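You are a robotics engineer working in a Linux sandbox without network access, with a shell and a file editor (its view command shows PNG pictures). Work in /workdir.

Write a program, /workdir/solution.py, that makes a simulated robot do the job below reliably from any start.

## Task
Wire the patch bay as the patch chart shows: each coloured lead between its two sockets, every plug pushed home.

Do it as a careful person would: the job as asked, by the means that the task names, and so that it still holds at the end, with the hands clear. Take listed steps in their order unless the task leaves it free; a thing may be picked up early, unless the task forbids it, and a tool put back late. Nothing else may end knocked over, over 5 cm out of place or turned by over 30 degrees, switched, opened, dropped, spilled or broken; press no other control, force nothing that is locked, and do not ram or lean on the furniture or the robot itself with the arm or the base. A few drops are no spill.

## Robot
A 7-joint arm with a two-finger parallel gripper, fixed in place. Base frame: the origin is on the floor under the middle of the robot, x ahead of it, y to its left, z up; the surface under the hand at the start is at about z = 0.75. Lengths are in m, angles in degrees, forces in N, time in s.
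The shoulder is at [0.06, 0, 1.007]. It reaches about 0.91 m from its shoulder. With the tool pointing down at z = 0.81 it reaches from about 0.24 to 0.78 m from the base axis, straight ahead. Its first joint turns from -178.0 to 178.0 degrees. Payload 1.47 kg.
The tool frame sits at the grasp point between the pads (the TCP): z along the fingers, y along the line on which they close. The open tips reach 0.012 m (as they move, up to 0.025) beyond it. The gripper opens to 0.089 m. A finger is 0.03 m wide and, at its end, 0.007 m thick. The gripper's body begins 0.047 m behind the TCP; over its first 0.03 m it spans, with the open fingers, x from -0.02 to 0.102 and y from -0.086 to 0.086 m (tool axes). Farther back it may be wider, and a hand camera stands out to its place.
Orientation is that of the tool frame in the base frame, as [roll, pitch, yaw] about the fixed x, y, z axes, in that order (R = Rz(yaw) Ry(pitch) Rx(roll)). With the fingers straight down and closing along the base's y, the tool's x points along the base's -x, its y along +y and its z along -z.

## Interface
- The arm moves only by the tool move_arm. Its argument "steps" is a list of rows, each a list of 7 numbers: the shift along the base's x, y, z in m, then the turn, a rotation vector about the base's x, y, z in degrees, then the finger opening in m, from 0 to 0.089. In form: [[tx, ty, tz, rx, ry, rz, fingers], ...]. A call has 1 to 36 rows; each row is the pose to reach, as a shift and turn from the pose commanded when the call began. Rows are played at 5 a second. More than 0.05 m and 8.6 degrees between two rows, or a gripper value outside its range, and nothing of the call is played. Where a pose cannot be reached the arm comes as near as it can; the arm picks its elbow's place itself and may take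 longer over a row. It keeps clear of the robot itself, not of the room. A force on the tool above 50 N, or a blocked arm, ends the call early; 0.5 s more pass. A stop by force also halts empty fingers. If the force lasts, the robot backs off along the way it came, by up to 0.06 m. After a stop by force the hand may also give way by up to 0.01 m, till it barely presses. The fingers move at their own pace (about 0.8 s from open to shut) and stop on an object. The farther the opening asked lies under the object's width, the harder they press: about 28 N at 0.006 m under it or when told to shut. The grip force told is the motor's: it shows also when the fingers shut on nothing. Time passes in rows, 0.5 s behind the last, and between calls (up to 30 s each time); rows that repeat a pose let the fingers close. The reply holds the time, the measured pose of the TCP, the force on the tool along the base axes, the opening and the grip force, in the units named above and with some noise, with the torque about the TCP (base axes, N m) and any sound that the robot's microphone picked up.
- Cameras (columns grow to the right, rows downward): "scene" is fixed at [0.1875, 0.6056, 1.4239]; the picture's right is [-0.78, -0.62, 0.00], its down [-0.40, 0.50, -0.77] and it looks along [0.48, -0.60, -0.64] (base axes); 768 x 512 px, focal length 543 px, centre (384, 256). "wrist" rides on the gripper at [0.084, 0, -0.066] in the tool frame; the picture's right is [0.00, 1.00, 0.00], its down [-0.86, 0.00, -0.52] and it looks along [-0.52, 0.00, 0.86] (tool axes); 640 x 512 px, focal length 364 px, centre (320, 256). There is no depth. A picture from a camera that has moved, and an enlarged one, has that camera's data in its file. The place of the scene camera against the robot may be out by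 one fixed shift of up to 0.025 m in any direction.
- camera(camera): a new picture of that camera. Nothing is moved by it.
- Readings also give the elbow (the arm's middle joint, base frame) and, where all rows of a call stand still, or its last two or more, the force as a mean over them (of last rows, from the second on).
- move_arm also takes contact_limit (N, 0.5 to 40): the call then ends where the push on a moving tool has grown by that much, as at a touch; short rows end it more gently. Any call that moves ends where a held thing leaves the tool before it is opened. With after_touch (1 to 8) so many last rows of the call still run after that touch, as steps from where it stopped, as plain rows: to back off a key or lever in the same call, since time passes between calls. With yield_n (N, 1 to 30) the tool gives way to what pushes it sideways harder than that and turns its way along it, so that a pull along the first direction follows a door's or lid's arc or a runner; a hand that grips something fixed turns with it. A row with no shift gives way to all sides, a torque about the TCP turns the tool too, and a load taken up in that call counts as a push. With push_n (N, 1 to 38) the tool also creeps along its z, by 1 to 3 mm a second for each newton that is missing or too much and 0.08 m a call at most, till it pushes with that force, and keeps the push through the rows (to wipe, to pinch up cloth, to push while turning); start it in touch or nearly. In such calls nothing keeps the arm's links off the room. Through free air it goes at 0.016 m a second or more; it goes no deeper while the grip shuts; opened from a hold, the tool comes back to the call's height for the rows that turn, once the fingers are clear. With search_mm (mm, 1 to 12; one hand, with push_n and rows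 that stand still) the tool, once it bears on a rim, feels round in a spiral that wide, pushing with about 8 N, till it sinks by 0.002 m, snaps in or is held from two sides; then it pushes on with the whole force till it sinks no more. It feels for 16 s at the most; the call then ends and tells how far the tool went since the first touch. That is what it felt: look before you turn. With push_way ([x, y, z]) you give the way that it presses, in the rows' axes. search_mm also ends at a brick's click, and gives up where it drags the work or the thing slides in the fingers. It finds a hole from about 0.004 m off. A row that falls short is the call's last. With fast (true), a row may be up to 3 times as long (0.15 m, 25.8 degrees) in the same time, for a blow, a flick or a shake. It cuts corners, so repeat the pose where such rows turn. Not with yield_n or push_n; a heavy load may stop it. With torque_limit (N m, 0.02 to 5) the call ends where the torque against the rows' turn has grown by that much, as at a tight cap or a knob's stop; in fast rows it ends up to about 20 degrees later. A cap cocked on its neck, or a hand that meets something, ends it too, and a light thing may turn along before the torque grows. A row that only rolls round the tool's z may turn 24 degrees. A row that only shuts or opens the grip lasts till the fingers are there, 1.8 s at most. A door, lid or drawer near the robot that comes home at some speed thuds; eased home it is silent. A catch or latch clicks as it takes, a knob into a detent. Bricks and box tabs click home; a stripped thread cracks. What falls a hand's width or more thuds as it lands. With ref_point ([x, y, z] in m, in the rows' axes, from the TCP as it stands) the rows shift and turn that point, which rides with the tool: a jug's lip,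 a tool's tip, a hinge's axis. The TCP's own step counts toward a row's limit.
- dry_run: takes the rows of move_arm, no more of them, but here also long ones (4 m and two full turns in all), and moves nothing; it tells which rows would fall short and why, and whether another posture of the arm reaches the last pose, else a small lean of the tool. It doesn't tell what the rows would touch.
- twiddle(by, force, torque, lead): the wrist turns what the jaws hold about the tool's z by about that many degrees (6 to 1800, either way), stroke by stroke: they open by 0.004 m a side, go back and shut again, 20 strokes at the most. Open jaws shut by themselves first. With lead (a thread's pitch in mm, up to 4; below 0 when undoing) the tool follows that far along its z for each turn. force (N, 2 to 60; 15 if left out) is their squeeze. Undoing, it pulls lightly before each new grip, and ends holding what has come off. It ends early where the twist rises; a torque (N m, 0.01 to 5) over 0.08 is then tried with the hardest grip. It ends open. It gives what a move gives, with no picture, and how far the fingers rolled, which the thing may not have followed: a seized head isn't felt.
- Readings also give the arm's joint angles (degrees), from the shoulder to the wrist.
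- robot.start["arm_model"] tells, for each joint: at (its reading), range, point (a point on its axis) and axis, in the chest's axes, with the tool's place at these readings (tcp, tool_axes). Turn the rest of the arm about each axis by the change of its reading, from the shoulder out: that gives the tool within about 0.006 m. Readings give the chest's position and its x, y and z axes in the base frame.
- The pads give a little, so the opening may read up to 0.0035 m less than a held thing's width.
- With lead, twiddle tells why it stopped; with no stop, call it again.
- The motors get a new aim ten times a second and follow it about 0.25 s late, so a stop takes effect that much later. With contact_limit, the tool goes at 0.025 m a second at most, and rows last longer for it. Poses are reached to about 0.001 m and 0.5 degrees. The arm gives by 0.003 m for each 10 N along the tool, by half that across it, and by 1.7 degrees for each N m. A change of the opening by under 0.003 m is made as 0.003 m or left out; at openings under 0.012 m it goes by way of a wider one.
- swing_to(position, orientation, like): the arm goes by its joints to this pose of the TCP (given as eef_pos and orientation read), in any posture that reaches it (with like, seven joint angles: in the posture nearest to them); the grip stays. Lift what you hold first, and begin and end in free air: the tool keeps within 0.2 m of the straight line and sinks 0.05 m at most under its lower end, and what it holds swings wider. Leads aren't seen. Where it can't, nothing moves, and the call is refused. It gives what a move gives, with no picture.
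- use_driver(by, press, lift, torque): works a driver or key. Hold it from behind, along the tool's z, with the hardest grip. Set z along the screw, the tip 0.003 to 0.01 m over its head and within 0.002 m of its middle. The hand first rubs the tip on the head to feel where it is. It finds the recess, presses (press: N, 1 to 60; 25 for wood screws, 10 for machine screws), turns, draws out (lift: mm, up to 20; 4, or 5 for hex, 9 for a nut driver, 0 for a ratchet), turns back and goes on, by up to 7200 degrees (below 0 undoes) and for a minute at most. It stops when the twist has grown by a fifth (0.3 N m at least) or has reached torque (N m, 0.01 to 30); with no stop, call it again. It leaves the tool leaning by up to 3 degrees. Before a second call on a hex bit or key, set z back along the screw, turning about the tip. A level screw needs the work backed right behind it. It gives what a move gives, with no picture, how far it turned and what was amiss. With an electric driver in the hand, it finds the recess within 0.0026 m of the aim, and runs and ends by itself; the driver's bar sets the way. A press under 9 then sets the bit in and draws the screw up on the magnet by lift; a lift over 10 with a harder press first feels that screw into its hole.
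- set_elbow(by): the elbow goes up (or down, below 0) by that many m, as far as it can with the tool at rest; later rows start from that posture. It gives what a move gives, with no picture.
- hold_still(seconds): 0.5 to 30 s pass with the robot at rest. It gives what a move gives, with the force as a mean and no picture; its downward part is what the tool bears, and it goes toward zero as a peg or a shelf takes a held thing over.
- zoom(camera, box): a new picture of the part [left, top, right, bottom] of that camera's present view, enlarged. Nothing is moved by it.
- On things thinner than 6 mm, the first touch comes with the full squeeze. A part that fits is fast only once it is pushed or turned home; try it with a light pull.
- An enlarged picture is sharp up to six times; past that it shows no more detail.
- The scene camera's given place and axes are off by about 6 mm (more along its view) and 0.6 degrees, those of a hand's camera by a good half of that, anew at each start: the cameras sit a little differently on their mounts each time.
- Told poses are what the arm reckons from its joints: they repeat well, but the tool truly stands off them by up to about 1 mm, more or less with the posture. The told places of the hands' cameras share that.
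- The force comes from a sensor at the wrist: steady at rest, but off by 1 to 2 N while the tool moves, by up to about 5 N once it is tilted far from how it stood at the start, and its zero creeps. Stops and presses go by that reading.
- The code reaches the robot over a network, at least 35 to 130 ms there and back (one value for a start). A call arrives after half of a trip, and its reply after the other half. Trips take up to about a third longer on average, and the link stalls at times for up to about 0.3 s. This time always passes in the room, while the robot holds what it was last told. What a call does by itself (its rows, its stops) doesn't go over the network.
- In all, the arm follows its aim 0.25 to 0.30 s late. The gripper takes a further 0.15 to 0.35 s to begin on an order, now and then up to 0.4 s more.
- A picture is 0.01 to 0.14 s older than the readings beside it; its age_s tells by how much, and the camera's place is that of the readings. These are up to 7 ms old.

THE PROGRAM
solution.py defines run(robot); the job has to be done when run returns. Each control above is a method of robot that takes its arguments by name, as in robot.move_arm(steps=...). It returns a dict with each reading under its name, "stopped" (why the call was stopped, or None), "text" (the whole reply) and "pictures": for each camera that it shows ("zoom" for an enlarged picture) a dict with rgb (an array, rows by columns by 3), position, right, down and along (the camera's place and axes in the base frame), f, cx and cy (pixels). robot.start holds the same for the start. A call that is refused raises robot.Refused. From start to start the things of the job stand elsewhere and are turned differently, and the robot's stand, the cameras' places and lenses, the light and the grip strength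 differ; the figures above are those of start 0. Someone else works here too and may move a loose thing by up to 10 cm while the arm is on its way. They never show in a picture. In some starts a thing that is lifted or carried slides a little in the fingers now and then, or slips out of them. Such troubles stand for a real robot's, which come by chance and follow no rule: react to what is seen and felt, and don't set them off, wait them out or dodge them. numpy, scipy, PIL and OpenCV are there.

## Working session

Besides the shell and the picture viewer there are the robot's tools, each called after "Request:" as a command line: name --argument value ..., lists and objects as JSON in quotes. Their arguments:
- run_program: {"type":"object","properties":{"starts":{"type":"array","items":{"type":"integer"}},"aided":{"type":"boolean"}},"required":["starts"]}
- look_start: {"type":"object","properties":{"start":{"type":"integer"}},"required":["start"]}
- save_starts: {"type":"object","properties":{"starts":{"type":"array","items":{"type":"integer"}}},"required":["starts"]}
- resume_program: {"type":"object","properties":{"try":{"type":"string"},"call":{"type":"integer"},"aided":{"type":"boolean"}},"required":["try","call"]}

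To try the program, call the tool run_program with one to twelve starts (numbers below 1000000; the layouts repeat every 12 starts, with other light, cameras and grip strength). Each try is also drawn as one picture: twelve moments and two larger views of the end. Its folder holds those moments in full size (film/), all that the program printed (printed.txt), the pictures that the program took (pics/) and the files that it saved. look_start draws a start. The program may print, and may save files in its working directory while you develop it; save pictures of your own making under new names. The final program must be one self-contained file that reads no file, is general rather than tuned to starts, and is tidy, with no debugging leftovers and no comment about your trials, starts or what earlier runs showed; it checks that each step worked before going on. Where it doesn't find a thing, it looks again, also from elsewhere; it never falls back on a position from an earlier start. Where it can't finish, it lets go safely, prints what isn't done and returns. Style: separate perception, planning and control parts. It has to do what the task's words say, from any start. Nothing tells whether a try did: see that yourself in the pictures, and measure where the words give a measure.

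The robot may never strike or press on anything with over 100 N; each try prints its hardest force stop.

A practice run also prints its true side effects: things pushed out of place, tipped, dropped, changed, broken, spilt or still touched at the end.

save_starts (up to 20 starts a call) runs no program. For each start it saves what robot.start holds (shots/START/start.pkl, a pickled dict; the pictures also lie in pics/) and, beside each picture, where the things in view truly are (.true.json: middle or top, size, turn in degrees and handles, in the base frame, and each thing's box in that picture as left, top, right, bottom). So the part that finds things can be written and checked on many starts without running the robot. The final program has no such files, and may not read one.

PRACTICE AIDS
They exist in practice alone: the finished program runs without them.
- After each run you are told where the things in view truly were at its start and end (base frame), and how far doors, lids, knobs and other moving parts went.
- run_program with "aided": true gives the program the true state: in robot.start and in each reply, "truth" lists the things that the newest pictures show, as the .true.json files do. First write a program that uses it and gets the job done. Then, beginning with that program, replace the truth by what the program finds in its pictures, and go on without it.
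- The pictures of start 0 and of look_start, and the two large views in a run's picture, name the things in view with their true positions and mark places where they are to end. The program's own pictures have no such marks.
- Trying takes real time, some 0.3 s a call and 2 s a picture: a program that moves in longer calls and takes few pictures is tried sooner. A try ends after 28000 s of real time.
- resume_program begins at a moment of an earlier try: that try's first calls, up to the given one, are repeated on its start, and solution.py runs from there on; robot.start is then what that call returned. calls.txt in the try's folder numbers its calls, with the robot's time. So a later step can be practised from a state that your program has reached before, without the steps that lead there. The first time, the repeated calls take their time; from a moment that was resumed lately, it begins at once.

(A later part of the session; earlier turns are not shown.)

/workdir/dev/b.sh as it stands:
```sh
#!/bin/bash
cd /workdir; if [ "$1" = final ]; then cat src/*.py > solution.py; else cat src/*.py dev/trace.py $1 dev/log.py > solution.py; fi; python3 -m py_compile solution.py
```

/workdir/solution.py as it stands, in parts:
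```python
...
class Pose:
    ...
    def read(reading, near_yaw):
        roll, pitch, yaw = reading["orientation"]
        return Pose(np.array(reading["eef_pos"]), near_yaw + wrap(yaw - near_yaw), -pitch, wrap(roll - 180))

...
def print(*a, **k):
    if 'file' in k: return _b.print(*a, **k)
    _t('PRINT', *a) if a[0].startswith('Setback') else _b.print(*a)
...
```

```bash
cd /workdir && cp -r src old/src11 && dev/b.sh final && cat src/b_bay.py src/c_chart.py src/d_plugs.py
```

```text
# ---------------------------------------------------------------------------
# Perception: the bay
# ---------------------------------------------------------------------------

SOCKET_NAMES = "12345678ABCDEFGH"
SOCKETS = np.array([[0.066 * (0.5 - row), 0.036 * (3.5 - column), 0.0] for row in (0, 1) for column in range(8)])
HOLE_RADIUS, RING_RADIUS = 0.0036, 0.0098
BAY_HEIGHT = 0.055


class Bay(Frame):
    """The bay's top face: x towards the numbered row, y towards socket 1, z up."""

    @property
    def sockets(self):
        return self.to_base(SOCKETS)

    def moved(self, change):
        return Bay(self.origin + change[:3], Rotation.from_rotvec(change[3:]).as_matrix() @ self.axes)


def ring_likeness(grey, step):
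    """How much each place of a plan view, `step` metres to the pixel, looks like a socket."""
    half = int(round((RING_RADIUS + 0.002) / step))
    radius = np.hypot(*np.mgrid[-half:half + 1, -half:half + 1]) * step
    inside = lambda edge: np.clip((edge - radius) / max(step, 0.0008) + 0.5, 0, 1)
    window = inside(RING_RADIUS + 0.0018)
    window /= window.sum()
    template = inside(RING_RADIUS) - 1.2 * inside(HOLE_RADIUS)
    template -= (template * window).sum()
    template /= np.sqrt((template ** 2 * window).sum())
    spread = cv2.filter2D(grey ** 2, -1, window) - cv2.filter2D(grey, -1, window) ** 2
    return cv2.filter2D(grey, -1, template * window) / np.sqrt(np.maximum(spread, 0) + 9.0)


def locate_bay(picture, free):
    """Search a whole picture for the pattern of the free sockets; None if they are not in it."""
    step = 0.0015
    x, y = np.meshgrid(np.arange(0.25, 0.95, step), np.arange(-0.55, 0.55, step), indexing="ij")
    plane = np.stack([x, y, np.full_like(x, TABLE_Z + BAY_HEIGHT)], -1)
    score = ring_likeness(picture.sample(plane).mean(2, dtype=np.float32), step)
    score *= picture.contains(picture.project(plane), 4)
    score = cv2.GaussianBlur(ndimage.maximum_filter(np.maximum(score - 0.35, 0), 3), (0, 0), 0.8)
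    peaks = np.argwhere((score == ndimage.maximum_filter(score, 9)) & (score > 0.15))
    peaks = peaks[np.argsort(-score[tuple(peaks.T)])[:12]]
    best, best_score = None, 0.6 + 0.1 * len(free)
    for yaw in np.arange(-60, 60, 0.75) if len(peaks) else []:
        axes = turn(UP, yaw)
        offsets = (SOCKETS[free] @ axes.T)[:, :2] / step
        centres = (peaks[:, None] - offsets).reshape(-1, 2)
        totals = sample(score, (centres[:, None] + offsets)[..., ::-1]).sum(1)
        if totals.max() > best_score:
            best_score = totals.max()
            best = Bay(plane[0, 0] + np.append(centres[totals.argmax()] * step, 0), axes)
    return best


def sight_sockets(picture, bay, reach):
    """The sockets that show within `reach` of where they are expected: (indices, pixels)."""
    step = 0.0004
    inner = int(reach / step) + 1
    half = inner + int((RING_RADIUS + 0.002) / step)
    patch = np.dstack([*np.mgrid[-half:half + 1, -half:half + 1] * step, np.zeros((2 * half + 1,) * 2)])
    grey = picture.rgb.mean(2, dtype=np.float32)
    indices, pixels = [], []
    for index, socket in enumerate(SOCKETS):
        centre = bay.to_base(socket)
        if not picture.contains(picture.project(centre), abs(picture.f * RING_RADIUS / picture.depth(centre))):
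            continue
        score = ring_likeness(picture.sample(bay.to_base(socket + patch), grey), step)
        score = score[half - inner:half + inner + 1, half - inner:half + inner + 1]
        i, j = np.unravel_index(score.argmax(), score.shape)
        if score[i, j] < 0.75 or min(i, j) == 0 or max(i, j) == 2 * inner:
            continue
        found = np.array([i + peak_offset(*score[i - 1:i + 2, j]), j + peak_offset(*score[i, j - 1:j + 2]), inner])
        indices.append(index)
        pixels.append(picture.project(bay.to_base(socket + (found - inner) * step)))
    return np.array(indices, int), np.array(pixels).reshape(-1, 2)


def peak_offset(before, at, after):
    return 0.5 * (before - after) / np.minimum(before - 2 * at + after, -1e-9)


def calibrate(pictures, bay):
    """Fit the hand camera's mount and the bay's pose together to the sockets in several pictures.

    Each picture may be off by the arm's own small error. Gives (mount, bay), or None if they don't agree."""
    spread = np.r_[[0.012] * 3, [0.015] * 3, 1, 1, 0.003, 0.02, 0.02, 1, [0.0006] * 3 * len(pictures)]
    guess = np.zeros(len(spread))
    for reach in (0.014, 0.003):
        sightings = [sight_sockets(picture, bay.moved(guess[6:12]), reach) for picture in pictures]

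        def misfit(x):
            sockets, errors = bay.moved(x[6:12]).sockets, [x / spread]
            for picture, (indices, pixels), slack in zip(pictures, sightings, x[12:].reshape(-1, 3)):
                picture.remount(x[:6])
                errors.append((picture.project(sockets[indices] + slack) - pixels).ravel() / 0.2)
            return np.concatenate(errors)

        guess = least_squares(misfit, guess, loss="soft_l1", f_scale=2, x_scale=0.003, max_nfev=60).x
        errors = np.abs(misfit(guess))
    if min(len(indices) for indices, _ in sightings) < 5 or np.percentile(errors, 90) > 2.5:
        return None
    return guess[:6], bay.moved(guess[6:12])


def refine_bay(picture, bay, reach=0.006):
    """The bay's pose from the sockets that show near their expected places; None if too few do."""
    indices, pixels = sight_sockets(picture, bay, reach)
    if len(indices) == 0:
        return None
    spread = np.array([0.004, 0.004, 0.001, 0.004, 0.004, 0.02])

    def misfit(change):
        return np.r_[change / spread, (picture.project(bay.moved(change).sockets[indices]) - pixels).ravel() / 0.2]

    fit = least_squares(misfit, np.zeros(6), loss="soft_l1", x_scale=0.003)
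    return bay.moved(fit.x) if np.median(np.abs(fit.fun[6:])) < 2 else None


def follow_bay(picture, bay, free):
    """The bay's pose: as it was, unless the picture shows its free sockets better elsewhere. None if they don't show."""
    options = [(-len(sight_sockets(picture, pose, 0.006)[0]) - credit, pose)
               for pose, credit in [(bay, 0.5), (locate_bay(picture, free), 0)] if pose]
    best = cheapest(options, -2.5)
    return best and refine_bay(picture, best)


# ---------------------------------------------------------------------------
# Perception: the chart
# ---------------------------------------------------------------------------

CHART_LEAN = 30.0
PANEL_CORNERS = np.array([[0, 0.198, 0.261], [0, -0.198, 0.261], [0, -0.198, 0.075], [0, 0.198, 0.075]])
PANEL_DISCS = np.array([[0, 0.0447 * (3.5 - column), height] for height in (0.209, 0.127) for column in range(8)])


@dataclass(eq=False)
class Patch:
    """One line of the chart: a lead's colour as the hand camera sees it, and its two sockets."""
    rgb: np.ndarray
    sockets: tuple

    @property
    def name(self):
        return " to ".join(SOCKET_NAMES[socket] for socket in self.sockets)


def dark_panels(picture):
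    """The corners of dark quadrangles inside a bright frame, clockwise from the top left."""
    grey = cv2.GaussianBlur(picture.rgb.min(2), (0, 0), 0.7)
    for level in np.percentile(grey, 98) * np.array([0.6, 0.7, 0.5, 0.8, 0.4]):
        outlines, family = cv2.findContours(np.uint8(grey > level), cv2.RETR_CCOMP, cv2.CHAIN_APPROX_NONE)
        for outline, (_, _, _, parent) in zip(outlines, family[0]):
            if parent < 0 or cv2.contourArea(outline) < 5000:
                continue
            hull = cv2.convexHull(outline)
            corners = cv2.approxPolyDP(hull, 0.03 * cv2.arcLength(hull, True), True)[:, 0]
            if len(corners) == 4:
                across, down = (corners - corners.mean(0)).T
                yield corners[np.argsort(np.arctan2(down, across))]


def locate_chart(picture):
    """The chart's face (origin at the middle of its foot, y to its left, z up its slope), or None."""
    def face(x):
        return Frame(np.array([x[0], x[1], TABLE_Z]), turn(UP, x[2]) @ turn([0, 1, 0], CHART_LEAN))

    for corners in dark_panels(picture):
        guess = np.r_[picture.on_level(corners[2:].mean(0), TABLE_Z + 0.07)[:2], azimuth(picture.axes[:, 2])]
        fit = least_squares(lambda x: (picture.project(face(x).to_base(PANEL_CORNERS)) - corners).ravel(), guess,
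                            loss="soft_l1", x_scale=[0.01, 0.01, 3])
        if np.median(np.abs(fit.fun)) < 2 and np.abs(fit.fun).max() < 12:
            return face(fit.x)
    return None


def read_chart(picture, chart):
    """The patches on the chart and the colour of its paper; None unless the discs pair up clearly by their hue."""
    def colour_at(point, radius):
        ring = [turn([1, 0, 0], angle) @ [0, 0, radius] for angle in range(0, 360, 15)]
        return np.median(picture.sample(chart.to_base(np.add(point, ring))), 0)

    paper = np.median([colour_at([0, side * 0.206, z], 0.002) for side in (-1, 1) for z in (0.1, 0.17, 0.24)], 0)
    colours = [colour_at(disc, 0.004) for disc in PANEL_DISCS]
    used = [k for k, disc in enumerate(PANEL_DISCS) if colour_at(disc, 0.001).sum() > 0.65 * colour_at(disc, 0.008).sum()]
    patches = []
    for k in used:
        others = sorted((norm(unit(colours[k] / paper) - unit(colours[j] / paper)), j) for j in used if j != k)
        if len(others) == 0 or others[0][0] > 0.15 or (len(others) > 1 and others[1][0] < 1.5 * others[0][0]):
            return None
        if k < others[0][1]:
            patches.append(Patch((colours[k] + colours[others[0][1]]) / 2, (k, others[0][1])))
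    if not patches or sorted(socket for patch in patches for socket in patch.sockets) != used:
        return None
    return patches, paper


# ---------------------------------------------------------------------------
# Perception: the plugs
# ---------------------------------------------------------------------------

SHAFT_LENGTH, BARREL_LENGTH, SLEEVE_LENGTH = 0.030, 0.034, 0.012
BARREL_RADIUS, RING_GAP = 0.007, 0.005
REAR_RIM, FRONT_RIM, RING_PAIR = range(3)
CROSS_MARKS = np.array([[-BARREL_LENGTH, 0.007], [0, 0.0062], [0.0202, 0.003]])
LYING_Z = TABLE_Z + BARREL_RADIUS
CLEARLY_SEEN = 0.6


@dataclass
class Plug:
    """A plug: where its shaft leaves the barrel, which way its tip points, and how well each picture bears it out."""
    front: np.ndarray
    way: np.ndarray
    support: np.ndarray = None

    def at(self, along):
        return self.front + np.multiply.outer(along, self.way)

    @property
    def tip(self):
        return self.at(SHAFT_LENGTH)

    @property
    def middle(self):
        return self.at(-BARREL_LENGTH / 2)

    @property
    def tail(self):
        return self.at(-BARREL_LENGTH - SLEEVE_LENGTH)

    @property
    def droop(self):
        return angle_between(self.way, UP) - 90

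    @property
    def flipped(self):
        return Plug(self.at(-BARREL_LENGTH), -self.way)

    def inside(self, frame):
        return Plug(frame.to_local(self.front), self.way @ frame.axes, self.support)

    def outside(self, frame):
        return Plug(frame.to_base(self.front), frame.axes @ self.way, self.support)


def ramp(values, zero, one):
    return np.clip((values - zero) / (one - zero), 0, 1)


def chroma(rgb):
    """Colour without brightness, as (warm against cold, green against magenta)."""
    return np.log(np.asarray(rgb, np.float32) + 4) @ np.float32([[1, -0.58], [0, 1.16], [-1, -0.58]])


def tint_map(picture, rgb, paper):
    """How much each pixel has the given colour, from 0 to 1."""
    smooth = cv2.GaussianBlur(picture.rgb.astype(np.float32), (0, 0), 0.7)
    light = smooth.max(2) / np.percentile(smooth[::8, ::8].max(2), 90)
    wanted = chroma(rgb) - chroma(paper)
    if norm(wanted) < 0.3:
        warm, green = np.moveaxis(chroma(smooth) - chroma(rgb), -1, 0)
        warm -= np.clip(np.percentile(warm[light > 0.6], 60), 0.1, 0.2)
        tint = ramp(warm, -0.045, -0.115) * ramp(warm, -0.4, -0.28) * ramp(abs(green), 0.12, 0.05) * ramp(light, 0.3, 0.5)
    else:
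        seen = chroma(smooth) - chroma(paper)
        along = seen @ unit(wanted)
        tint = ramp(along / norm(wanted), 0.27, 0.5) * ramp(along / (norm(seen) + 1e-6), 0.86, 0.95) * ramp(light, 0.1, 0.2)
    return tint.astype(np.float32)


class Sight:
    """One picture, prepared for finding the plugs of one colour.

    Probes are laid out round a plug in millimetres as (along its axis, across it, bulge of a rim, along its image)."""

    OUTLINE = np.array([[s, 7 * side, 0, 0, 0, side, 0, 0] for s in (-3, -9, -16, -23, -29) for side in (-1, 1)]
                       + [[0, 5.2 * side, 4.7, 0, 0, 0, 0, 1] for side in (-1, 1)] * 2
                       + [[-33.5, 4.8 * side, -3.5, 0, 0, 0, 0, -1] for side in (-1, 1)] * 2).reshape(-1, 2, 4)
    CORE = np.array([[s, w, 0, 0] for s in (-7, -14, -21, -27) for w in (-2.5, 2.5)])
    SLEEVE = np.array([[s, w, -2, 0] for s in (-39, -43) for w in (-1.8, 1.8)])
    RINGS = np.array([[s, w, 0, 0] for s in (15.8, 18.3, 20.8, 23.3, 25.8) for w in (-1.8, 0, 1.8)])

    def __init__(self, picture, rgb, paper):
        self.picture = picture
        self.tint = tint_map(picture, rgb, paper)
        self.light = np.log(picture.rgb.max(2).astype(np.float32) + 8)

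    def pixels(self, fronts, ways, probes):
        """Where the probes appear for each of many poses."""
        view = unit(fronts - self.picture.origin)
        across = unit(np.cross(ways, view))
        along = np.cross(view, across)
        slant = np.abs((ways * view).sum(-1, keepdims=True))
        return self.picture.project(fronts[:, None] + probes @ np.stack([ways, across, slant * along, along], 1) / 1000)

    def match(self, fronts, ways, margins=(0.7, 1.5, 2.6)):
        """How well plugs in these poses explain the picture, from about 0 to 1."""
        def probe(image, probes):
            return sample(image, self.pixels(fronts, ways, probes))

        edge, outward = self.OUTLINE[:, 0], self.OUTLINE[:, 1]
        inner, outer = (probe(self.tint, np.vstack([edge + side * m * outward for m in margins])) for side in (-1, 1))
        core = probe(self.tint, self.CORE).mean(1)
        sleeve = ramp(probe(self.light, self.CORE).mean(1, keepdims=True) - probe(self.light, self.SLEEVE), 0.2, 0.9).mean(1)
        shaft = probe(self.light, self.RINGS).reshape(-1, 5, 3).mean(2)
        rings = ramp(np.minimum(shaft[:, :3:2], shaft[:, 2::2]) - shaft[:, 1::2], 0, 0.3).mean(1)
        in_view = self.picture.contains(self.picture.project(fronts - 0.017 * ways), 5)
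        side_on = ramp(np.abs((unit(fronts - self.picture.origin) * ways).sum(1)), 1.2, 0.75)
        return (inner - outer).mean(1) * (0.5 + 0.5 * core) * (0.6 + 0.4 * sleeve + 0.15 * rings) * in_view * side_on

    def seeds(self):
        """Pixels in the middle of coloured areas about as wide as a barrel."""
        depth = cv2.distanceTransform(np.uint8(cv2.blur(self.tint, (3, 3)) > 0.5), cv2.DIST_L2, 5)
        rows, columns = np.nonzero((depth >= 2.5) & (depth > ndimage.maximum_filter(depth, 7) - 0.3))
        pixels, widths = np.c_[columns, rows], depth[rows, columns]
        places = self.picture.on_level(pixels, LYING_Z)
        sizes = widths * self.picture.depth(places) / self.picture.f / BARREL_RADIUS
        chosen = []
        for k in sorted(np.flatnonzero((sizes > 0.6) & (sizes < 2.5) & (places[:, 0] > 0.15)), key=lambda k: -widths[k]):
            if not chosen or norm(pixels[chosen] - pixels[k]).min() > 2 * widths[k]:
                chosen.append(k)
        return pixels[chosen]

    def first_guess(self, pixel):
        """The best of a coarse set of poses whose barrel covers the pixel."""
        levels = [self.picture.on_level(pixel, LYING_Z + height) for height in (0, 0.055)]
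        ways = [turn(UP, yaw) @ turn([0, 1, 0], droop)[:, 0] for droop in (0, 35, 65) for yaw in range(0, 360, 15)]
        ways = np.repeat(ways, 5, 0)
        fronts = np.vstack([level + ways * np.resize(np.linspace(0.007, 0.027, 5), (len(ways), 1)) for level in levels])
        ways = np.vstack([ways] * len(levels))
        scores = self.match(fronts, ways, margins=(2.6,)) + plausibility(fronts, ways)
        return Plug(fronts[scores.argmax()], ways[scores.argmax()], scores.max(keepdims=True))


def plausibility(fronts, ways):
    """A plug does not sink into the table, and most often it lies flat on it."""
    sag = BARREL_RADIUS * np.hypot(ways[:, 0], ways[:, 1])
    ends = [SHAFT_LENGTH * ways[:, 2] - 0.3 * sag, -sag, -BARREL_LENGTH * ways[:, 2] - sag]
    gap = fronts[:, 2] + np.min(ends, 0) - TABLE_Z
    return 60 * np.minimum(gap + 0.001, 0) - 0.07 * ramp(gap, 0.001, 0.006) - 0.5 * gap - 0.04 * ramp(abs(ways[:, 2]), 0, 0.15)


def polish(sights, plug, shift=0.002, swing=0.12):
    """Improve a plug's pose by a shrinking random search."""
    random = np.random.default_rng(0)
    mean, spread = np.r_[plug.middle, plug.way], np.diag(np.repeat([shift, swing], 3) ** 2)
    for _ in range(12):
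        trials = np.vstack([mean, random.multivariate_normal(mean, spread, 120)])
        ways = trials[:, 3:] = unit(trials[:, 3:])
        fronts = trials[:, :3] + ways * BARREL_LENGTH / 2
        support = np.array([sight.match(fronts, ways) for sight in sights])
        best = np.argsort(-np.maximum(support, 0.25).sum(0) - plausibility(fronts, ways))[:15]
        steps = trials[best] - mean
        mean, spread = trials[best].mean(0), 0.3 * spread + 0.7 * steps.T @ steps / len(best)
    return Plug(fronts[best[0]], ways[best[0]], support[:, best[0]])


def settle_depth(sights, seen_by, plug):
    """Of the poses that look alike from one camera, the one that suits all pictures best."""
    view = unit(plug.middle - seen_by.picture.origin)
    flat = unit(plug.way - (plug.way @ view) * view)
    heights, slants = (grid.reshape(-1, 1) for grid in np.meshgrid(np.arange(0, 0.13, 0.004), np.arange(-1.2, 1.21, 0.15)))
    ways = np.cos(slants) * flat + np.sin(slants) * view
    fronts = plug.middle + view * (LYING_Z + heights - plug.middle[2]) / view[2] + ways * BARREL_LENGTH / 2
    best = (sum(sight.match(fronts, ways) for sight in sights) + plausibility(fronts, ways)).argmax()
    return Plug(fronts[best], ways[best])


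def flattened(picture, plug):
    """The pose flat on the table that looks most alike in the picture."""
    middle, front = picture.on_level(picture.project(np.array([plug.middle, plug.front])), LYING_Z)
    return Plug(middle + unit(front - middle) * BARREL_LENGTH / 2, unit(front - middle))


def distinct(plugs, sights):
    """Best first, without those that merely explain a better one's pixels over again."""
    kept = []
    for plug in sorted(plugs, key=lambda plug: -plug.support.sum()):
        eye = sights[plug.support.argmax()].picture.origin
        if all(norm(np.cross(other.middle - eye, unit(plug.middle - eye))) > 0.012 for other in kept):
            kept.append(plug)
    return kept


def best_fit(sights, starts):
    fits = [polish(sights, start) for start in starts]
    return max(fits, key=lambda fit: fit.support.sum() + plausibility(fit.front[None], fit.way[None])[0])


def find_plugs(sights):
    """The plugs of one colour that show clearly (in two pictures, if there are several), best first."""
    found = []
    for sight in sights:
        for guess in distinct([sight.first_guess(pixel) for pixel in sight.seeds()], [sight])[:6]:
            plug = best_fit([sight], [guess, guess.flipped]) if guess.support[0] > 0.3 else guess
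            if plug.support[0] > 0.45:
                plug = best_fit(sights, [settle_depth(sights, sight, plug), flattened(sight.picture, plug)])
                found.append(best_fit(sights, [plug, plug.flipped]))
    return [plug for plug in distinct(found, sights) if np.sort(plug.support)[-2:].mean() > CLEARLY_SEEN]


def still_there(sight, plug):
    fit = polish([sight], plug, 0.001, 0.03)
    return fit.support[0] > 0.4 and norm(np.cross(fit.middle - plug.middle, unit(plug.middle - sight.picture.origin))) < 0.003


def strongest(places, response, count=6):
    """The highest peaks of a response, as (place, height)."""
    peaks = 1 + np.flatnonzero((response[1:-1] >= response[:-2]) & (response[1:-1] > response[2:]))
    peaks = peaks[np.argsort(-response[peaks])[:count]]
    return [(places[k] + (places[1] - places[0]) * peak_offset(*response[k - 1:k + 2]), response[k]) for k in peaks]


def cross_marks(picture, plug, reach):
    """Where along the image of a plug's expected axis its rear rim, its front rim and its pair of rings may be."""
    across = unit(np.cross(plug.way, plug.middle - picture.origin))
    along, beside = np.arange(-0.064, 0.05, 0.0002), np.arange(-0.006, 0.0061, 0.0003)
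    strip = picture.sample(plug.at(along)[:, None] + beside[:, None] * across, picture.rgb.astype(np.float32)) + 8
    left, middle, right = (strip[:, np.abs(beside - at) < half].mean(1) for at, half in [(-0.0048, 0.0007), (0, 0.002), (0.0048, 0.0007)])

    def change(line, steps):
        return (ndimage.shift(line, (-steps, 0), order=0, mode="nearest") - line) / ndimage.gaussian_filter1d(line, 20, axis=0)

    rear = (change(middle, 2) - change(middle, -2)).max(1)
    front = np.sort([norm(change(line, 2) - change(line, -2)) for line in (left, middle, right)], 0)[:2].mean(0)
    dark = np.minimum(change(middle, 7), change(middle, -7)).mean(1)
    rings = sum(np.interp(along + side * RING_GAP / 2, along, np.maximum(dark, 0) ** 0.5) for side in (-1, 1)) ** 2 / 4
    return [strongest(along, ndimage.gaussian_filter1d(response, 1.5) * (np.abs(along - mark) < reach))
            for response, mark in zip((rear, front, rings), CROSS_MARKS[:, 0])]


def fit_marks(picture, expected, marks, doubt):
    """The ways in which a plug, seen side on and about where expected, explains these marks in the picture, as (cost, plug).

    It may have slid along itself, come nearer, and swung towards the camera; the more so, the greater the doubt."""
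    leeway = doubt * np.array([0.003, 0.0015, 0.02])
    candidates = cross_marks(picture, expected, 0.018 + 0.002 * doubt if RING_PAIR in marks else 0.013)
    eye = picture.origin - expected.front
    nearer = unit(eye - (eye @ expected.way) * expected.way)
    eye = complex(eye @ expected.way, eye @ nearer)
    pivot, points = -BARREL_LENGTH / 2, CROSS_MARKS @ [1, 1j]
    if eye.real > 0:
        points[FRONT_RIM] = -0.005j  # Seen from ahead, the barrel's outline is the far side of its rim.

    def moved(point, x):
        return (point - pivot) * np.exp(1j * x[2]) + pivot + complex(*x[:2])

    def misfit(x, places):
        rays = moved(points[marks], x) - eye
        return np.r_[(eye.real - eye.imag * rays.real / rays.imag - places) / 0.00025, np.arcsinh(x / leeway)]

    for choice in itertools.product(*(candidates[mark] for mark in marks)):
        places, heights = np.transpose(choice)
        if heights.min() > 0.06 and np.allclose(np.diff(places), np.diff(CROSS_MARKS[marks, 0]), rtol=0.3):
            fit = least_squares(misfit, np.zeros(3), x_scale=leeway, args=(places,))
            front, swing = moved(0, fit.x), fit.x[2]
            yield (0.25 * fit.cost - np.log(np.minimum(heights, 0.8)).sum(),
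                   Plug(expected.at(front.real) + front.imag * nearer, np.cos(swing) * expected.way + np.sin(swing) * nearer))


def measure_held(picture, pose, expected, in_socket=False, doubt=1):
    """The plug between the fingers in the tool frame, or None. Mostly it lies in the plane of the pads, seldom askew.

    A socket hides its rings, and its rear end may lie outside the picture."""
    ways = [unit(expected.way * [1, 0, 1] + [0, 0.08 * skew, 0]) for skew in ([0] if in_socket else range(-3, 4))]
    guesses = [Plug(expected.middle * [1, 0, 1] + way * BARREL_LENGTH / 2, way) for way in ways]
    for marks in [[REAR_RIM, FRONT_RIM]] if in_socket else [[REAR_RIM, FRONT_RIM, RING_PAIR], [FRONT_RIM, RING_PAIR]]:
        plug = cheapest([(cost + 1.5 * (guess.way[1] != 0), fit) for guess in guesses
                         for cost, fit in fit_marks(picture, guess.outside(pose), marks, doubt)], 2.2 * len(marks))
        if plug:
            return plug.inside(pose)
    return None


def standing_height(sights, hole):
    """How far above the bay the barrel of a plug standing in the hole is; None if no such plug shows."""
    heights = np.arange(0, 0.026, 0.001)
    ways = unit(np.array(list(itertools.product(*[(-0.12, -0.06, 0, 0.06, 0.12)] * 2, [-1.0]))))
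    scores = np.array([[sight.match(hole - height * ways, ways).max() for height in heights] for sight in sights])
    scores = np.sort(scores, 0)[-2:].mean(0) + 0.1 * (heights == 0)
    return heights[scores.argmax()] if scores.max() > 0.5 else None
```

```bash
cd /workdir && (python3 -m pyflakes solution.py 2>&1 | head); python3 - <<'E'
import ast,re
s=open('/workdir/solution.py').read(); t=ast.parse(s)
names=set()
for n in ast.walk(t):
    if isinstance(n,(ast.FunctionDef,ast.ClassDef)): names.add(n.name)
for n in t.body:
    if isinstance(n,ast.Assign):
        for x in ast.walk(n.targets[0]):
            if isinstance(x,ast.Name): names.add(x.id)
print([n for n in names if len(re.findall(r'\b'+n+r'\b',s))<2])
print(max(map(len,s.splitlines())), len(s.splitlines()))
print([l for l in s.splitlines() if 'open(' in l or 'pickle' in l or 'truth' in l])
E
```

```text
python3.13: No module named pyflakes
[]
147 1907
[]
```

Request:
run_program --starts '[192,193,194,195,196,197,198,199,200,201,202,203]'

```text
start 192: the program ran to its end; ended at 1914 s after 683 calls; force stops 0; side effects: none; picture: runs/053_start192/film.png
truly, at the start (base frame, m): green patch lead middle [0.607, 0.322, 0.753]; green plug middle [0.488, 0.347, 0.757], turned -91.0 degrees; green plug middle [0.487, 0.301, 0.757], turned -91.0 degrees; white patch lead middle [0.589, 0.223, 0.753]; white plug middle [0.468, 0.245, 0.757], turned -89.0 degrees; white plug middle [0.469, 0.199, 0.757], turned -89.0 degrees; red patch lead middle [0.81, 0.153, 0.753]; red plug middle [0.695, 0.193, 0.757], turned -98.0 degrees; red plug middle [0.688, 0.148, 0.757], turned -98.0 degrees; blue patch lead middle [0.669, -0.28, 0.753]; blue plug middle [0.549, -0.256, 0.757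], turned -90.0 degrees; blue plug middle [0.549, -0.302, 0.757], turned -90.0 degrees; yellow patch lead middle [0.711, -0.361, 0.754]; yellow plug middle [0.592, -0.334, 0.757], turned -92.0 degrees; yellow plug middle [0.591, -0.38, 0.757], turned -92.0 degrees; purple patch lead middle [0.589, -0.38, 0.753]
truly, at the end (base frame, m): green patch lead middle [0.599, -0.048, 0.884]; green plug middle [0.659, -0.04, 0.813], turned 170.0 degrees; green plug middle [0.601, 0.039, 0.813], turned -114.0 degrees; white patch lead middle [0.609, -0.149, 0.886]; white plug middle [0.65, -0.112, 0.813], turned 176.0 degrees; white plug middle [0.589, -0.068, 0.813], turned -148.0 degrees; red patch lead middle [0.632, 0.035, 0.921]; red plug middle [0.671, 0.067, 0.813], turned 177.0 degrees; red plug middle [0.605, 0.075, 0.813], turned -147.0 degrees; blue patch lead middle [0.598, -0.184, 0.879]; blue plug middle [0.646, -0.147, 0.813], turned 173.0 degrees; blue plug middle [0.585, -0.104, 0.813], turned -114.0 degrees; yellow patch lead middle [0.636, -0.008, 0.927]; yellow plug middle [0.667, 0.031, 0.813], turned 179.0 degrees; yellow plug middle [0.597, 0.003, 0.813], turned -82.0 degrees; purple patch lead middle [0.622, -0.137, 0.927]
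All leads are wired.

start 193: the program ran to its end; ended at 2135 s after 750 calls; force stops 0; side effects: none; picture: runs/053_start193/film.png
truly, at the start (base frame, m): green patch lead middle [0.55, 0.426, 0.753]; green plug middle [0.435, 0.385, 0.757], turned -60.0 degrees; green plug middle [0.458, 0.346, 0.757], turned -60.0 degrees; white patch lead middle [0.765, 0.256, 0.753]; white plug middle [0.653, 0.304, 0.757], turned -102.0 degrees; white plug middle [0.643, 0.259, 0.757], turned -102.0 degrees; red patch lead middle [0.518, 0.136, 0.753]; red plug middle [0.411, 0.134, 0.757], turned -97.0 degrees; red plug middle [0.405, 0.089, 0.757], turned -97.0 degrees; blue patch lead middle [0.697, -0.282, 0.753]; blue plug middle [0.58, -0.246, 0.757], turned -97.0 degrees; blue plug middle [0.575, -0.291, 0.757], turned -97.0 degrees; yellow patch lead middle [0.569, -0.403, 0.753]; yellow plug middle [0.471, -0.333, 0.757], turned -118.0 degrees; yellow plug middle [0.449, -0.374, 0.757], turned -118.0 degrees; purple patch lead middle [0.724, -0.445, 0.753]
truly, at the end (base frame, m): green patch lead middle [0.542, -0.037, 0.884]; green plug middle [0.602, -0.022, 0.813], turned 178.0 degrees; green plug middle [0.534, 0.047, 0.813], turned -111.0 degrees; white patch lead middle [0.556, -0.112, 0.92]; white plug middle [0.605, -0.094, 0.813], turned -177.0 degrees; white plug middle [0.537, -0.061, 0.813], turned -161.0 degrees; red patch lead middle [0.59, 0.054, 0.912]; red plug middle [0.598, 0.086, 0.813], turned -162.0 degrees; red plug middle [0.532, 0.083, 0.813], turned -133.0 degrees; blue patch lead middle [0.564, -0.172, 0.887]; blue plug middle [0.606, -0.13, 0.813], turned 173.0 degrees; blue plug middle [0.539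, -0.097, 0.813], turned -104.0 degrees; yellow patch lead middle [0.585, 0.004, 0.921]; yellow plug middle [0.6, 0.05, 0.813], turned 169.0 degrees; yellow plug middle [0.535, 0.011, 0.813], turned -9.0 degrees; purple patch lead middle [0.573, -0.124, 0.928]
All leads are wired.

start 194: the program ran to its end; ended at 1941 s after 688 calls; force stops 0; side effects: none; picture: runs/053_start194/film.png
truly, at the start (base frame, m): green patch lead middle [0.526, 0.388, 0.753]; green plug middle [0.427, 0.419, 0.757], turned -119.0 degrees; green plug middle [0.405, 0.379, 0.757], turned -119.0 degrees; white patch lead middle [0.782, 0.339, 0.753]; white plug middle [0.67, 0.387, 0.757], turned -104.0 degrees; white plug middle [0.659, 0.343, 0.757], turned -104.0 degrees; red patch lead middle [0.592, 0.354, 0.753]; red plug middle [0.478, 0.308, 0.757], turned -57.0 degrees; red plug middle [0.503, 0.27, 0.757], turned -57.0 degrees; blue patch lead middle [0.691, -0.164, 0.753]; blue plug middle [0.571, -0.142, 0.757], turned -90.0 degrees; blue plug middle [0.572, -0.188, 0.757], turned -90.0 degrees; yellow patch lead middle [0.654, -0.278, 0.753]; yellow plug middle [0.535, -0.252, 0.757], turned -91.0 degrees; yellow plug middle [0.534, -0.298, 0.757], turned -91.0 degrees; purple patch lead middle [0.754, -0.283, 0.756]
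truly, at the end (base frame, m): green patch lead middle [0.552, 0.051, 0.894]; green plug middle [0.589, 0.077, 0.813], turned -153.0 degrees; green plug middle [0.509, 0.134, 0.813], turned -126.0 degrees; white patch lead middle [0.573, -0.024, 0.915]; white plug middle [0.604, 0.007, 0.813], turned -161.0 degrees; white plug middle [0.532, 0.028, 0.813], turned -134.0 degrees; red patch lead middle [0.537, 0.141, 0.922]; red plug middle [0.566, 0.183, 0.813], turned -168.0 degrees; red plug middle [0.502, 0.169, 0.813], turned -153.0 degrees; blue patch lead middle [0.576, -0.078, 0.88]; blue plug middle [0.611, -0.028, 0.813], turned -172.0 degrees; blue plug middle [0.539, -0.007, 0.813], turned -95.0 degrees; yellow patch lead middle [0.559, 0.101, 0.926]; yellow plug middle [0.574, 0.148, 0.813], turned -166.0 degrees; yellow plug middle [0.517, 0.099, 0.813], turned -59.0 degrees; purple patch lead middle [0.576, -0.034, 0.926]
All leads are wired.

start 195: the program ran to its end; ended at 2388 s after 833 calls; force stops 0; side effects: none; picture: runs/053_start195/film.png
truly, at the start (base frame, m): green patch lead middle [0.539, 0.253, 0.756]; green plug middle [0.452, 0.337, 0.757], turned -123.0 degrees; green plug middle [0.424, 0.297, 0.757], turned -122.0 degrees; white patch lead middle [0.514, 0.224, 0.755]; white plug middle [0.398, 0.183, 0.757], turned -58.0 degrees; white plug middle [0.422, 0.144, 0.757], turned -61.0 degrees; red patch lead middle [0.707, 0.158, 0.753]; red plug middle [0.589, 0.189, 0.757], turned -94.0 degrees; red plug middle [0.586, 0.144, 0.757], turned -94.0 degrees; blue patch lead middle [0.535, -0.198, 0.753]; blue plug middle [0.426, -0.143, 0.757], turned -106.0 degrees; blue plug middle [0.414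, -0.188, 0.757], turned -106.0 degrees; yellow patch lead middle [0.743, -0.328, 0.753]; yellow plug middle [0.622, -0.337, 0.757], turned -75.0 degrees; yellow plug middle [0.634, -0.382, 0.757], turned -75.0 degrees; purple patch lead middle [0.633, -0.527, 0.753]
truly, at the end (base frame, m): green patch lead middle [0.599, -0.059, 0.903]; green plug middle [0.654, -0.048, 0.813], turned -168.0 degrees; green plug middle [0.586, 0.022, 0.813], turned -163.0 degrees; white patch lead middle [0.61, -0.125, 0.927]; white plug middle [0.656, -0.12, 0.813], turned 167.0 degrees; white plug middle [0.589, -0.086, 0.813], turned -166.0 degrees; red patch lead middle [0.579, 0.013, 0.883]; red plug middle [0.65, 0.06, 0.813], turned -170.0 degrees; red plug middle [0.584, 0.058, 0.813], turned -162.0 degrees; blue patch lead middle [0.612, -0.181, 0.91]; blue plug middle [0.658, -0.156, 0.813], turned -164.0 degrees; blue plug middle [0.59, -0.122, 0.813], turned 148.0 degrees; yellow patch lead middle [0.614, -0.004, 0.931]; yellow plug middle [0.651, 0.024, 0.813], turned 180.0 degrees; yellow plug middle [0.586, -0.014, 0.813], turned -49.0 degrees; purple patch lead middle [0.598, -0.129, 0.917]
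Setback: the plug has fallen out of the socket.
Setback: no room to grasp the plug.
Setback: no room to grasp the plug.
All leads are wired.

start 196: the program ran to its end; ended at 1957 s after 696 calls; force stops 0; side effects: none; picture: runs/053_start196/film.png
truly, at the start (base frame, m): green patch lead middle [0.528, 0.325, 0.753]; green plug middle [0.419, 0.271, 0.757], turned -53.0 degrees; green plug middle [0.447, 0.234, 0.757], turned -53.0 degrees; white patch lead middle [0.734, 0.291, 0.753]; white plug middle [0.615, 0.317, 0.757], turned -91.0 degrees; white plug middle [0.614, 0.271, 0.757], turned -91.0 degrees; red patch lead middle [0.76, 0.185, 0.753]; red plug middle [0.66, 0.219, 0.757], turned -86.0 degrees; red plug middle [0.663, 0.173, 0.757], turned -86.0 degrees; blue patch lead middle [0.759, -0.23, 0.753]; blue plug middle [0.643, -0.267, 0.757], turned -62.0 degrees; blue plug middle [0.665, -0.307, 0.757], turned -62.0 degrees; yellow patch lead middle [0.627, -0.37, 0.753]; yellow plug middle [0.527, -0.3, 0.757], turned -114.0 degrees; yellow plug middle [0.508, -0.342, 0.757], turned -114.0 degrees; purple patch lead middle [0.621, -0.452, 0.753]
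truly, at the end (base frame, m): green patch lead middle [0.557, -0.044, 0.888]; green plug middle [0.615, -0.036, 0.813], turned 170.0 degrees; green plug middle [0.557, 0.042, 0.813], turned -113.0 degrees; white patch lead middle [0.553, -0.134, 0.902]; white plug middle [0.608, -0.108, 0.813], turned 169.0 degrees; white plug middle [0.546, -0.066, 0.813], turned -112.0 degrees; red patch lead middle [0.576, 0.08, 0.913]; red plug middle [0.626, 0.071, 0.813], turned -175.0 degrees; red plug middle [0.56, 0.078, 0.813], turned 128.0 degrees; blue patch lead middle [0.556, -0.178, 0.863]; blue plug middle [0.604, -0.144, 0.813], turned -178.0 degrees; blue plug middle [0.542, -0.101, 0.813], turned -111.0 degrees; yellow patch lead middle [0.596, -0.002, 0.925]; yellow plug middle [0.622, 0.035, 0.813], turned 175.0 degrees; yellow plug middle [0.553, 0.006, 0.813], turned -17.0 degrees; purple patch lead middle [0.584, -0.143, 0.923]
All leads are wired.

start 197: the program ran to its end; ended at 1917 s after 679 calls; force stops 0; side effects: none; picture: runs/053_start197/film.png
truly, at the start (base frame, m): green patch lead middle [0.536, 0.313, 0.753]; green plug middle [0.421, 0.272, 0.757], turned -60.0 degrees; green plug middle [0.444, 0.232, 0.757], turned -60.0 degrees; white patch lead middle [0.756, 0.281, 0.753]; white plug middle [0.635, 0.295, 0.757], turned -86.0 degrees; white plug middle [0.638, 0.249, 0.757], turned -86.0 degrees; red patch lead middle [0.671, 0.17, 0.753]; red plug middle [0.554, 0.205, 0.757], turned -96.0 degrees; red plug middle [0.55, 0.16, 0.757], turned -96.0 degrees; blue patch lead middle [0.771, -0.27, 0.753]; blue plug middle [0.649, -0.266, 0.757], turned -81.0 degrees; blue plug middle [0.657, -0.312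, 0.757], turned -81.0 degrees; yellow patch lead middle [0.591, -0.312, 0.753]; yellow plug middle [0.483, -0.252, 0.757], turned -92.0 degrees; yellow plug middle [0.481, -0.297, 0.757], turned -92.0 degrees; purple patch lead middle [0.648, -0.498, 0.753]
truly, at the end (base frame, m): green patch lead middle [0.53, -0.028, 0.912]; green plug middle [0.583, -0.021, 0.813], turned -176.0 degrees; green plug middle [0.513, 0.047, 0.813], turned -160.0 degrees; white patch lead middle [0.552, -0.137, 0.886]; white plug middle [0.587, -0.093, 0.813], turned -178.0 degrees; white plug middle [0.519, -0.061, 0.813], turned -139.0 degrees; red patch lead middle [0.507, 0.042, 0.894]; red plug middle [0.576, 0.087, 0.813], turned -176.0 degrees; red plug middle [0.51, 0.083, 0.813], turned -164.0 degrees; blue patch lead middle [0.547, -0.173, 0.881]; blue plug middle [0.589, -0.129, 0.813], turned 180.0 degrees; blue plug middle [0.521, -0.097, 0.813], turned -104.0 degrees; yellow patch lead middle [0.529, 0.012, 0.926]; yellow plug middle [0.579, 0.051, 0.813], turned -178.0 degrees; yellow plug middle [0.515, 0.011, 0.813], turned -149.0 degrees; purple patch lead middle [0.56, -0.125, 0.927]
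All leads are wired.

start 198: the program ran to its end; ended at 2089 s after 724 calls; force stops 0; side effects: none; picture: runs/053_start198/film.png
truly, at the start (base frame, m): green patch lead middle [0.717, 0.452, 0.753]; green plug middle [0.599, 0.42, 0.757], turned -64.0 degrees; green plug middle [0.62, 0.378, 0.757], turned -64.0 degrees; white patch lead middle [0.56, 0.287, 0.755]; white plug middle [0.445, 0.292, 0.759], turned 79.0 degrees; white plug middle [0.445, 0.252, 0.757], turned 113.0 degrees; red patch lead middle [0.562, 0.211, 0.753]; red plug middle [0.446, 0.171, 0.757], turned -62.0 degrees; red plug middle [0.467, 0.137, 0.757], turned -63.0 degrees; blue patch lead middle [0.6, -0.25, 0.753]; blue plug middle [0.48, -0.224, 0.757], turned -88.0 degrees; blue plug middle [0.481, -0.27, 0.757], turned -88.0 degrees; yellow patch lead middle [0.651, -0.407, 0.753]; yellow plug middle [0.55, -0.339, 0.757], turned -114.0 degrees; yellow plug middle [0.532, -0.381, 0.757], turned -111.0 degrees; purple patch lead middle [0.719, -0.474, 0.757]
truly, at the end (base frame, m): green patch lead middle [0.618, -0.052, 0.908]; green plug middle [0.67, -0.045, 0.813], turned -175.0 degrees; green plug middle [0.604, 0.027, 0.813], turned -157.0 degrees; white patch lead middle [0.62, -0.152, 0.886]; white plug middle [0.67, -0.117, 0.813], turned -8.0 degrees; white plug middle [0.604, -0.081, 0.813], turned 43.0 degrees; red patch lead middle [0.605, 0.014, 0.877]; red plug middle [0.67, 0.063, 0.813], turned 177.0 degrees; red plug middle [0.604, 0.063, 0.813], turned -105.0 degrees; blue patch lead middle [0.623, -0.193, 0.879]; blue plug middle [0.67, -0.153, 0.813], turned 177.0 degrees; blue plug middle [0.604, -0.117, 0.813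], turned -99.0 degrees; yellow patch lead middle [0.633, -0.005, 0.93]; yellow plug middle [0.67, 0.027, 0.813], turned -178.0 degrees; yellow plug middle [0.604, -0.009, 0.813], turned -75.0 degrees; purple patch lead middle [0.612, -0.132, 0.92]
All leads are wired.

start 199: the program ran to its end; ended at 2115 s after 728 calls; force stops 1, the hardest at 50 N; side effects: none; picture: runs/053_start199/film.png
truly, at the start (base frame, m): green patch lead middle [0.524, 0.421, 0.753]; green plug middle [0.408, 0.4, 0.757], turned -77.0 degrees; green plug middle [0.418, 0.356, 0.757], turned -77.0 degrees; white patch lead middle [0.69, 0.379, 0.753]; white plug middle [0.57, 0.404, 0.757], turned -91.0 degrees; white plug middle [0.569, 0.358, 0.757], turned -91.0 degrees; red patch lead middle [0.592, 0.278, 0.753]; red plug middle [0.47, 0.29, 0.757], turned -85.0 degrees; red plug middle [0.474, 0.244, 0.757], turned -85.0 degrees; blue patch lead middle [0.749, -0.177, 0.753]; blue plug middle [0.649, -0.155, 0.757], turned -94.0 degrees; blue plug middle [0.646, -0.201, 0.757], turned -94.0 degrees; yellow patch lead middle [0.601, -0.242, 0.753]; yellow plug middle [0.479, -0.242, 0.757], turned -78.0 degrees; yellow plug middle [0.488, -0.287, 0.757], turned -78.0 degrees; purple patch lead middle [0.703, -0.385, 0.753]
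truly, at the end (base frame, m): green patch lead middle [0.529, 0.053, 0.891]; green plug middle [0.583, 0.065, 0.813], turned 174.0 degrees; green plug middle [0.52, 0.14, 0.813], turned -112.0 degrees; white patch lead middle [0.538, -0.046, 0.885]; white plug middle [0.579, -0.007, 0.813], turned -177.0 degrees; white plug middle [0.515, 0.032, 0.813], turned -114.0 degrees; red patch lead middle [0.552, 0.137, 0.921]; red plug middle [0.587, 0.173, 0.813], turned -172.0 degrees; red plug middle [0.522, 0.176, 0.813], turned -150.0 degrees; blue patch lead middle [0.561, -0.078, 0.879]; blue plug middle [0.578, -0.043, 0.813], turned -176.0 degrees; blue plug middle [0.513, -0.004, 0.813], turned -137.0 degrees; yellow patch lead middle [0.558, 0.094, 0.926]; yellow plug middle [0.586, 0.137, 0.813], turned -177.0 degrees; yellow plug middle [0.518, 0.104, 0.813], turned -71.0 degrees; purple patch lead middle [0.559, -0.035, 0.925]
All leads are wired.

start 200: the program ran to its end; ended at 2005 s after 688 calls; force stops 1, the hardest at 50 N; side effects: none; picture: runs/053_start200/film.png
truly, at the start (base frame, m): green patch lead middle [0.61, 0.433, 0.753]; green plug middle [0.491, 0.407, 0.757], turned -67.0 degrees; green plug middle [0.509, 0.365, 0.757], turned -67.0 degrees; white patch lead middle [0.579, 0.26, 0.753]; white plug middle [0.458, 0.28, 0.757], turned -88.0 degrees; white plug middle [0.46, 0.234, 0.757], turned -88.0 degrees; red patch lead middle [0.697, 0.204, 0.753]; red plug middle [0.575, 0.199, 0.757], turned -77.0 degrees; red plug middle [0.585, 0.154, 0.757], turned -77.0 degrees; blue patch lead middle [0.644, -0.244, 0.753]; blue plug middle [0.523, -0.255, 0.757], turned -74.0 degrees; blue plug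 middle [0.536, -0.299, 0.757], turned -74.0 degrees; yellow patch lead middle [0.694, -0.349, 0.753]; yellow plug middle [0.572, -0.346, 0.757], turned -81.0 degrees; yellow plug middle [0.579, -0.391, 0.757], turned -81.0 degrees; purple patch lead middle [0.702, -0.422, 0.753]
truly, at the end (base frame, m): green patch lead middle [0.517, -0.048, 0.894]; green plug middle [0.57, -0.033, 0.813], turned -172.0 degrees; green plug middle [0.501, 0.036, 0.813], turned -103.0 degrees; white patch lead middle [0.539, -0.149, 0.884]; white plug middle [0.574, -0.105, 0.813], turned -175.0 degrees; white plug middle [0.506, -0.072, 0.813], turned -137.0 degrees; red patch lead middle [0.531, 0.037, 0.921]; red plug middle [0.565, 0.075, 0.813], turned -173.0 degrees; red plug middle [0.499, 0.072, 0.813], turned -149.0 degrees; blue patch lead middle [0.533, -0.185, 0.878]; blue plug middle [0.576, -0.141, 0.813], turned -180.0 degrees; blue plug middle [0.508, -0.108, 0.813], turned -103.0 degrees; yellow patch lead middle [0.544, -0.004, 0.928]; yellow plug middle [0.567, 0.039, 0.813], turned -174.0 degrees; yellow plug middle [0.503, 0.0, 0.815], turned -61.0 degrees; purple patch lead middle [0.552, -0.135, 0.927]
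All leads are wired.

start 201: the program ran to its end; ended at 3082 s after 1061 calls; force stops 0; side effects: none; picture: runs/053_start201/film.png
truly, at the start (base frame, m): green patch lead middle [0.7, 0.326, 0.753]; green plug middle [0.58, 0.303, 0.757], turned -68.0 degrees; green plug middle [0.598, 0.26, 0.757], turned -68.0 degrees; white patch lead middle [0.648, 0.157, 0.753]; white plug middle [0.536, 0.207, 0.757], turned -103.0 degrees; white plug middle [0.526, 0.162, 0.757], turned -103.0 degrees; red patch lead middle [0.541, -0.031, 0.753]; red plug middle [0.452, 0.052, 0.757], turned -122.0 degrees; red plug middle [0.427, 0.014, 0.757], turned -122.0 degrees; blue patch lead middle [0.523, -0.304, 0.754]; blue plug middle [0.452, -0.245, 0.757], turned -67.0 degrees; blue plug middle [0.47, -0.287, 0.757], turned -67.0 degrees; yellow patch lead middle [0.553, -0.436, 0.753]; yellow plug middle [0.441, -0.387, 0.757], turned -103.0 degrees; yellow plug middle [0.431, -0.432, 0.757], turned -103.0 degrees; purple patch lead middle [0.604, -0.516, 0.753]
truly, at the end (base frame, m): green patch lead middle [0.586, -0.161, 0.889]; green plug middle [0.643, -0.146, 0.813], turned 179.0 degrees; green plug middle [0.575, -0.076, 0.813], turned -105.0 degrees; white patch lead middle [0.607, -0.26, 0.882]; white plug middle [0.645, -0.218, 0.813], turned 180.0 degrees; white plug middle [0.578, -0.184, 0.813], turned -105.0 degrees; red patch lead middle [0.63, -0.046, 0.869]; red plug middle [0.574, -0.04, 0.813], turned 13.0 degrees; red plug middle [0.641, -0.038, 0.813], turned -159.0 degrees; blue patch lead middle [0.632, -0.213, 0.842]; blue plug middle [0.645, -0.254, 0.813], turned 180.0 degrees; blue plug middle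 [0.579, -0.22, 0.813], turned -9.0 degrees; yellow patch lead middle [0.613, -0.114, 0.928]; yellow plug middle [0.641, -0.074, 0.813], turned -176.0 degrees; yellow plug middle [0.576, -0.112, 0.813], turned -78.0 degrees; purple patch lead middle [0.623, -0.252, 0.926]
Setback: the plug does not come to lie right in the fingers.
All leads are wired.

start 202: the program ran to its end; ended at 1962 s after 681 calls; force stops 0; side effects: none; picture: runs/053_start202/film.png
truly, at the start (base frame, m): green patch lead middle [0.55, 0.406, 0.753]; green plug middle [0.461, 0.49, 0.757], turned -123.0 degrees; green plug middle [0.436, 0.451, 0.757], turned -123.0 degrees; white patch lead middle [0.639, 0.323, 0.754]; white plug middle [0.543, 0.395, 0.757], turned -121.0 degrees; white plug middle [0.52, 0.355, 0.757], turned -121.0 degrees; red patch lead middle [0.735, 0.25, 0.753]; red plug middle [0.617, 0.283, 0.757], turned -95.0 degrees; red plug middle [0.613, 0.237, 0.757], turned -95.0 degrees; blue patch lead middle [0.67, -0.164, 0.753]; blue plug middle [0.549, -0.151, 0.757], turned -85.0 degrees; blue plug middle [0.553, -0.197, 0.757], turned -85.0 degrees; yellow patch lead middle [0.568, -0.262, 0.753]; yellow plug middle [0.453, -0.221, 0.757], turned -99.0 degrees; yellow plug middle [0.446, -0.266, 0.757], turned -99.0 degrees; purple patch lead middle [0.786, -0.299, 0.753]
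truly, at the end (base frame, m): green patch lead middle [0.551, 0.046, 0.887]; green plug middle [0.606, 0.064, 0.813], turned -173.0 degrees; green plug middle [0.536, 0.131, 0.813], turned -102.0 degrees; white patch lead middle [0.579, -0.05, 0.889]; white plug middle [0.611, -0.008, 0.813], turned -166.0 degrees; white plug middle [0.543, 0.023, 0.813], turned -103.0 degrees; red patch lead middle [0.567, 0.134, 0.922]; red plug middle [0.599, 0.172, 0.813], turned -169.0 degrees; red plug middle [0.533, 0.167, 0.813], turned -134.0 degrees; blue patch lead middle [0.573, -0.088, 0.88]; blue plug middle [0.613, -0.044, 0.813], turned -179.0 degrees; blue plug middle [0.545, -0.012, 0.813], turned -106.0 degrees; yellow patch lead middle [0.586, 0.09, 0.921]; yellow plug middle [0.601, 0.136, 0.813], turned -163.0 degrees; yellow plug middle [0.538, 0.095, 0.813], turned -6.0 degrees; purple patch lead middle [0.595, -0.038, 0.925]
All leads are wired.

start 203: the program ran to its end; ended at 2241 s after 790 calls; force stops 0; side effects: none; picture: runs/053_start203/film.png
truly, at the start (base frame, m): green patch lead middle [0.571, 0.238, 0.753]; green plug middle [0.475, 0.314, 0.757], turned -117.0 degrees; green plug middle [0.454, 0.273, 0.757], turned -117.0 degrees; white patch lead middle [0.734, 0.271, 0.753]; white plug middle [0.629, 0.333, 0.757], turned -110.0 degrees; white plug middle [0.614, 0.29, 0.757], turned -110.0 degrees; red patch lead middle [0.599, 0.084, 0.753]; red plug middle [0.488, 0.136, 0.757], turned -104.0 degrees; red plug middle [0.477, 0.091, 0.757], turned -104.0 degrees; blue patch lead middle [0.822, -0.175, 0.753]; blue plug middle [0.708, -0.217, 0.757], turned -59.0 degrees; blue plug middle [0.732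, -0.257, 0.757], turned -59.0 degrees; yellow patch lead middle [0.671, -0.219, 0.753]; yellow plug middle [0.549, -0.224, 0.757], turned -77.0 degrees; yellow plug middle [0.559, -0.269, 0.757], turned -77.0 degrees; purple patch lead middle [0.604, -0.346, 0.753]
truly, at the end (base frame, m): green patch lead middle [0.633, 0.013, 0.889]; green plug middle [0.688, 0.027, 0.813], turned -171.0 degrees; green plug middle [0.626, 0.102, 0.813], turned -169.0 degrees; white patch lead middle [0.643, -0.083, 0.893]; white plug middle [0.685, -0.045, 0.813], turned 177.0 degrees; white plug middle [0.621, -0.006, 0.813], turned -172.0 degrees; red patch lead middle [0.676, 0.126, 0.907]; red plug middle [0.694, 0.135, 0.813], turned 174.0 degrees; red plug middle [0.628, 0.138, 0.813], turned 8.0 degrees; blue patch lead middle [0.634, -0.117, 0.89]; blue plug middle [0.683, -0.081, 0.813], turned 168.0 degrees; blue plug middle [0.619, -0.042, 0.813], turned -138.0 degrees; yellow patch lead middle [0.661, 0.057, 0.926]; yellow plug middle [0.692, 0.099, 0.813], turned -172.0 degrees; yellow plug middle [0.624, 0.066, 0.813], turned -72.0 degrees; purple patch lead middle [0.641, -0.066, 0.927]
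Setback: the fingers missed the barrel.
All leads are wired.
```

```bash
cd /workdir; ls runs/053_start200 | head -20; ls runs/053_start200/pics | wc -l; sed -n 1,4p runs/053_start200/calls.txt | cut -c1-300; for r in 199 200; do grep -n -i "stop\|force" runs/053_start$r/calls.txt | cut -c1-260 | head -5; done
```

```text
calls.txt
film
film.png
pics
printed.txt
solution.py
298
1 5.3 s move_arm
2 6.3 s swing_to
3 7.8 s move_arm
4 7.9 s camera
```

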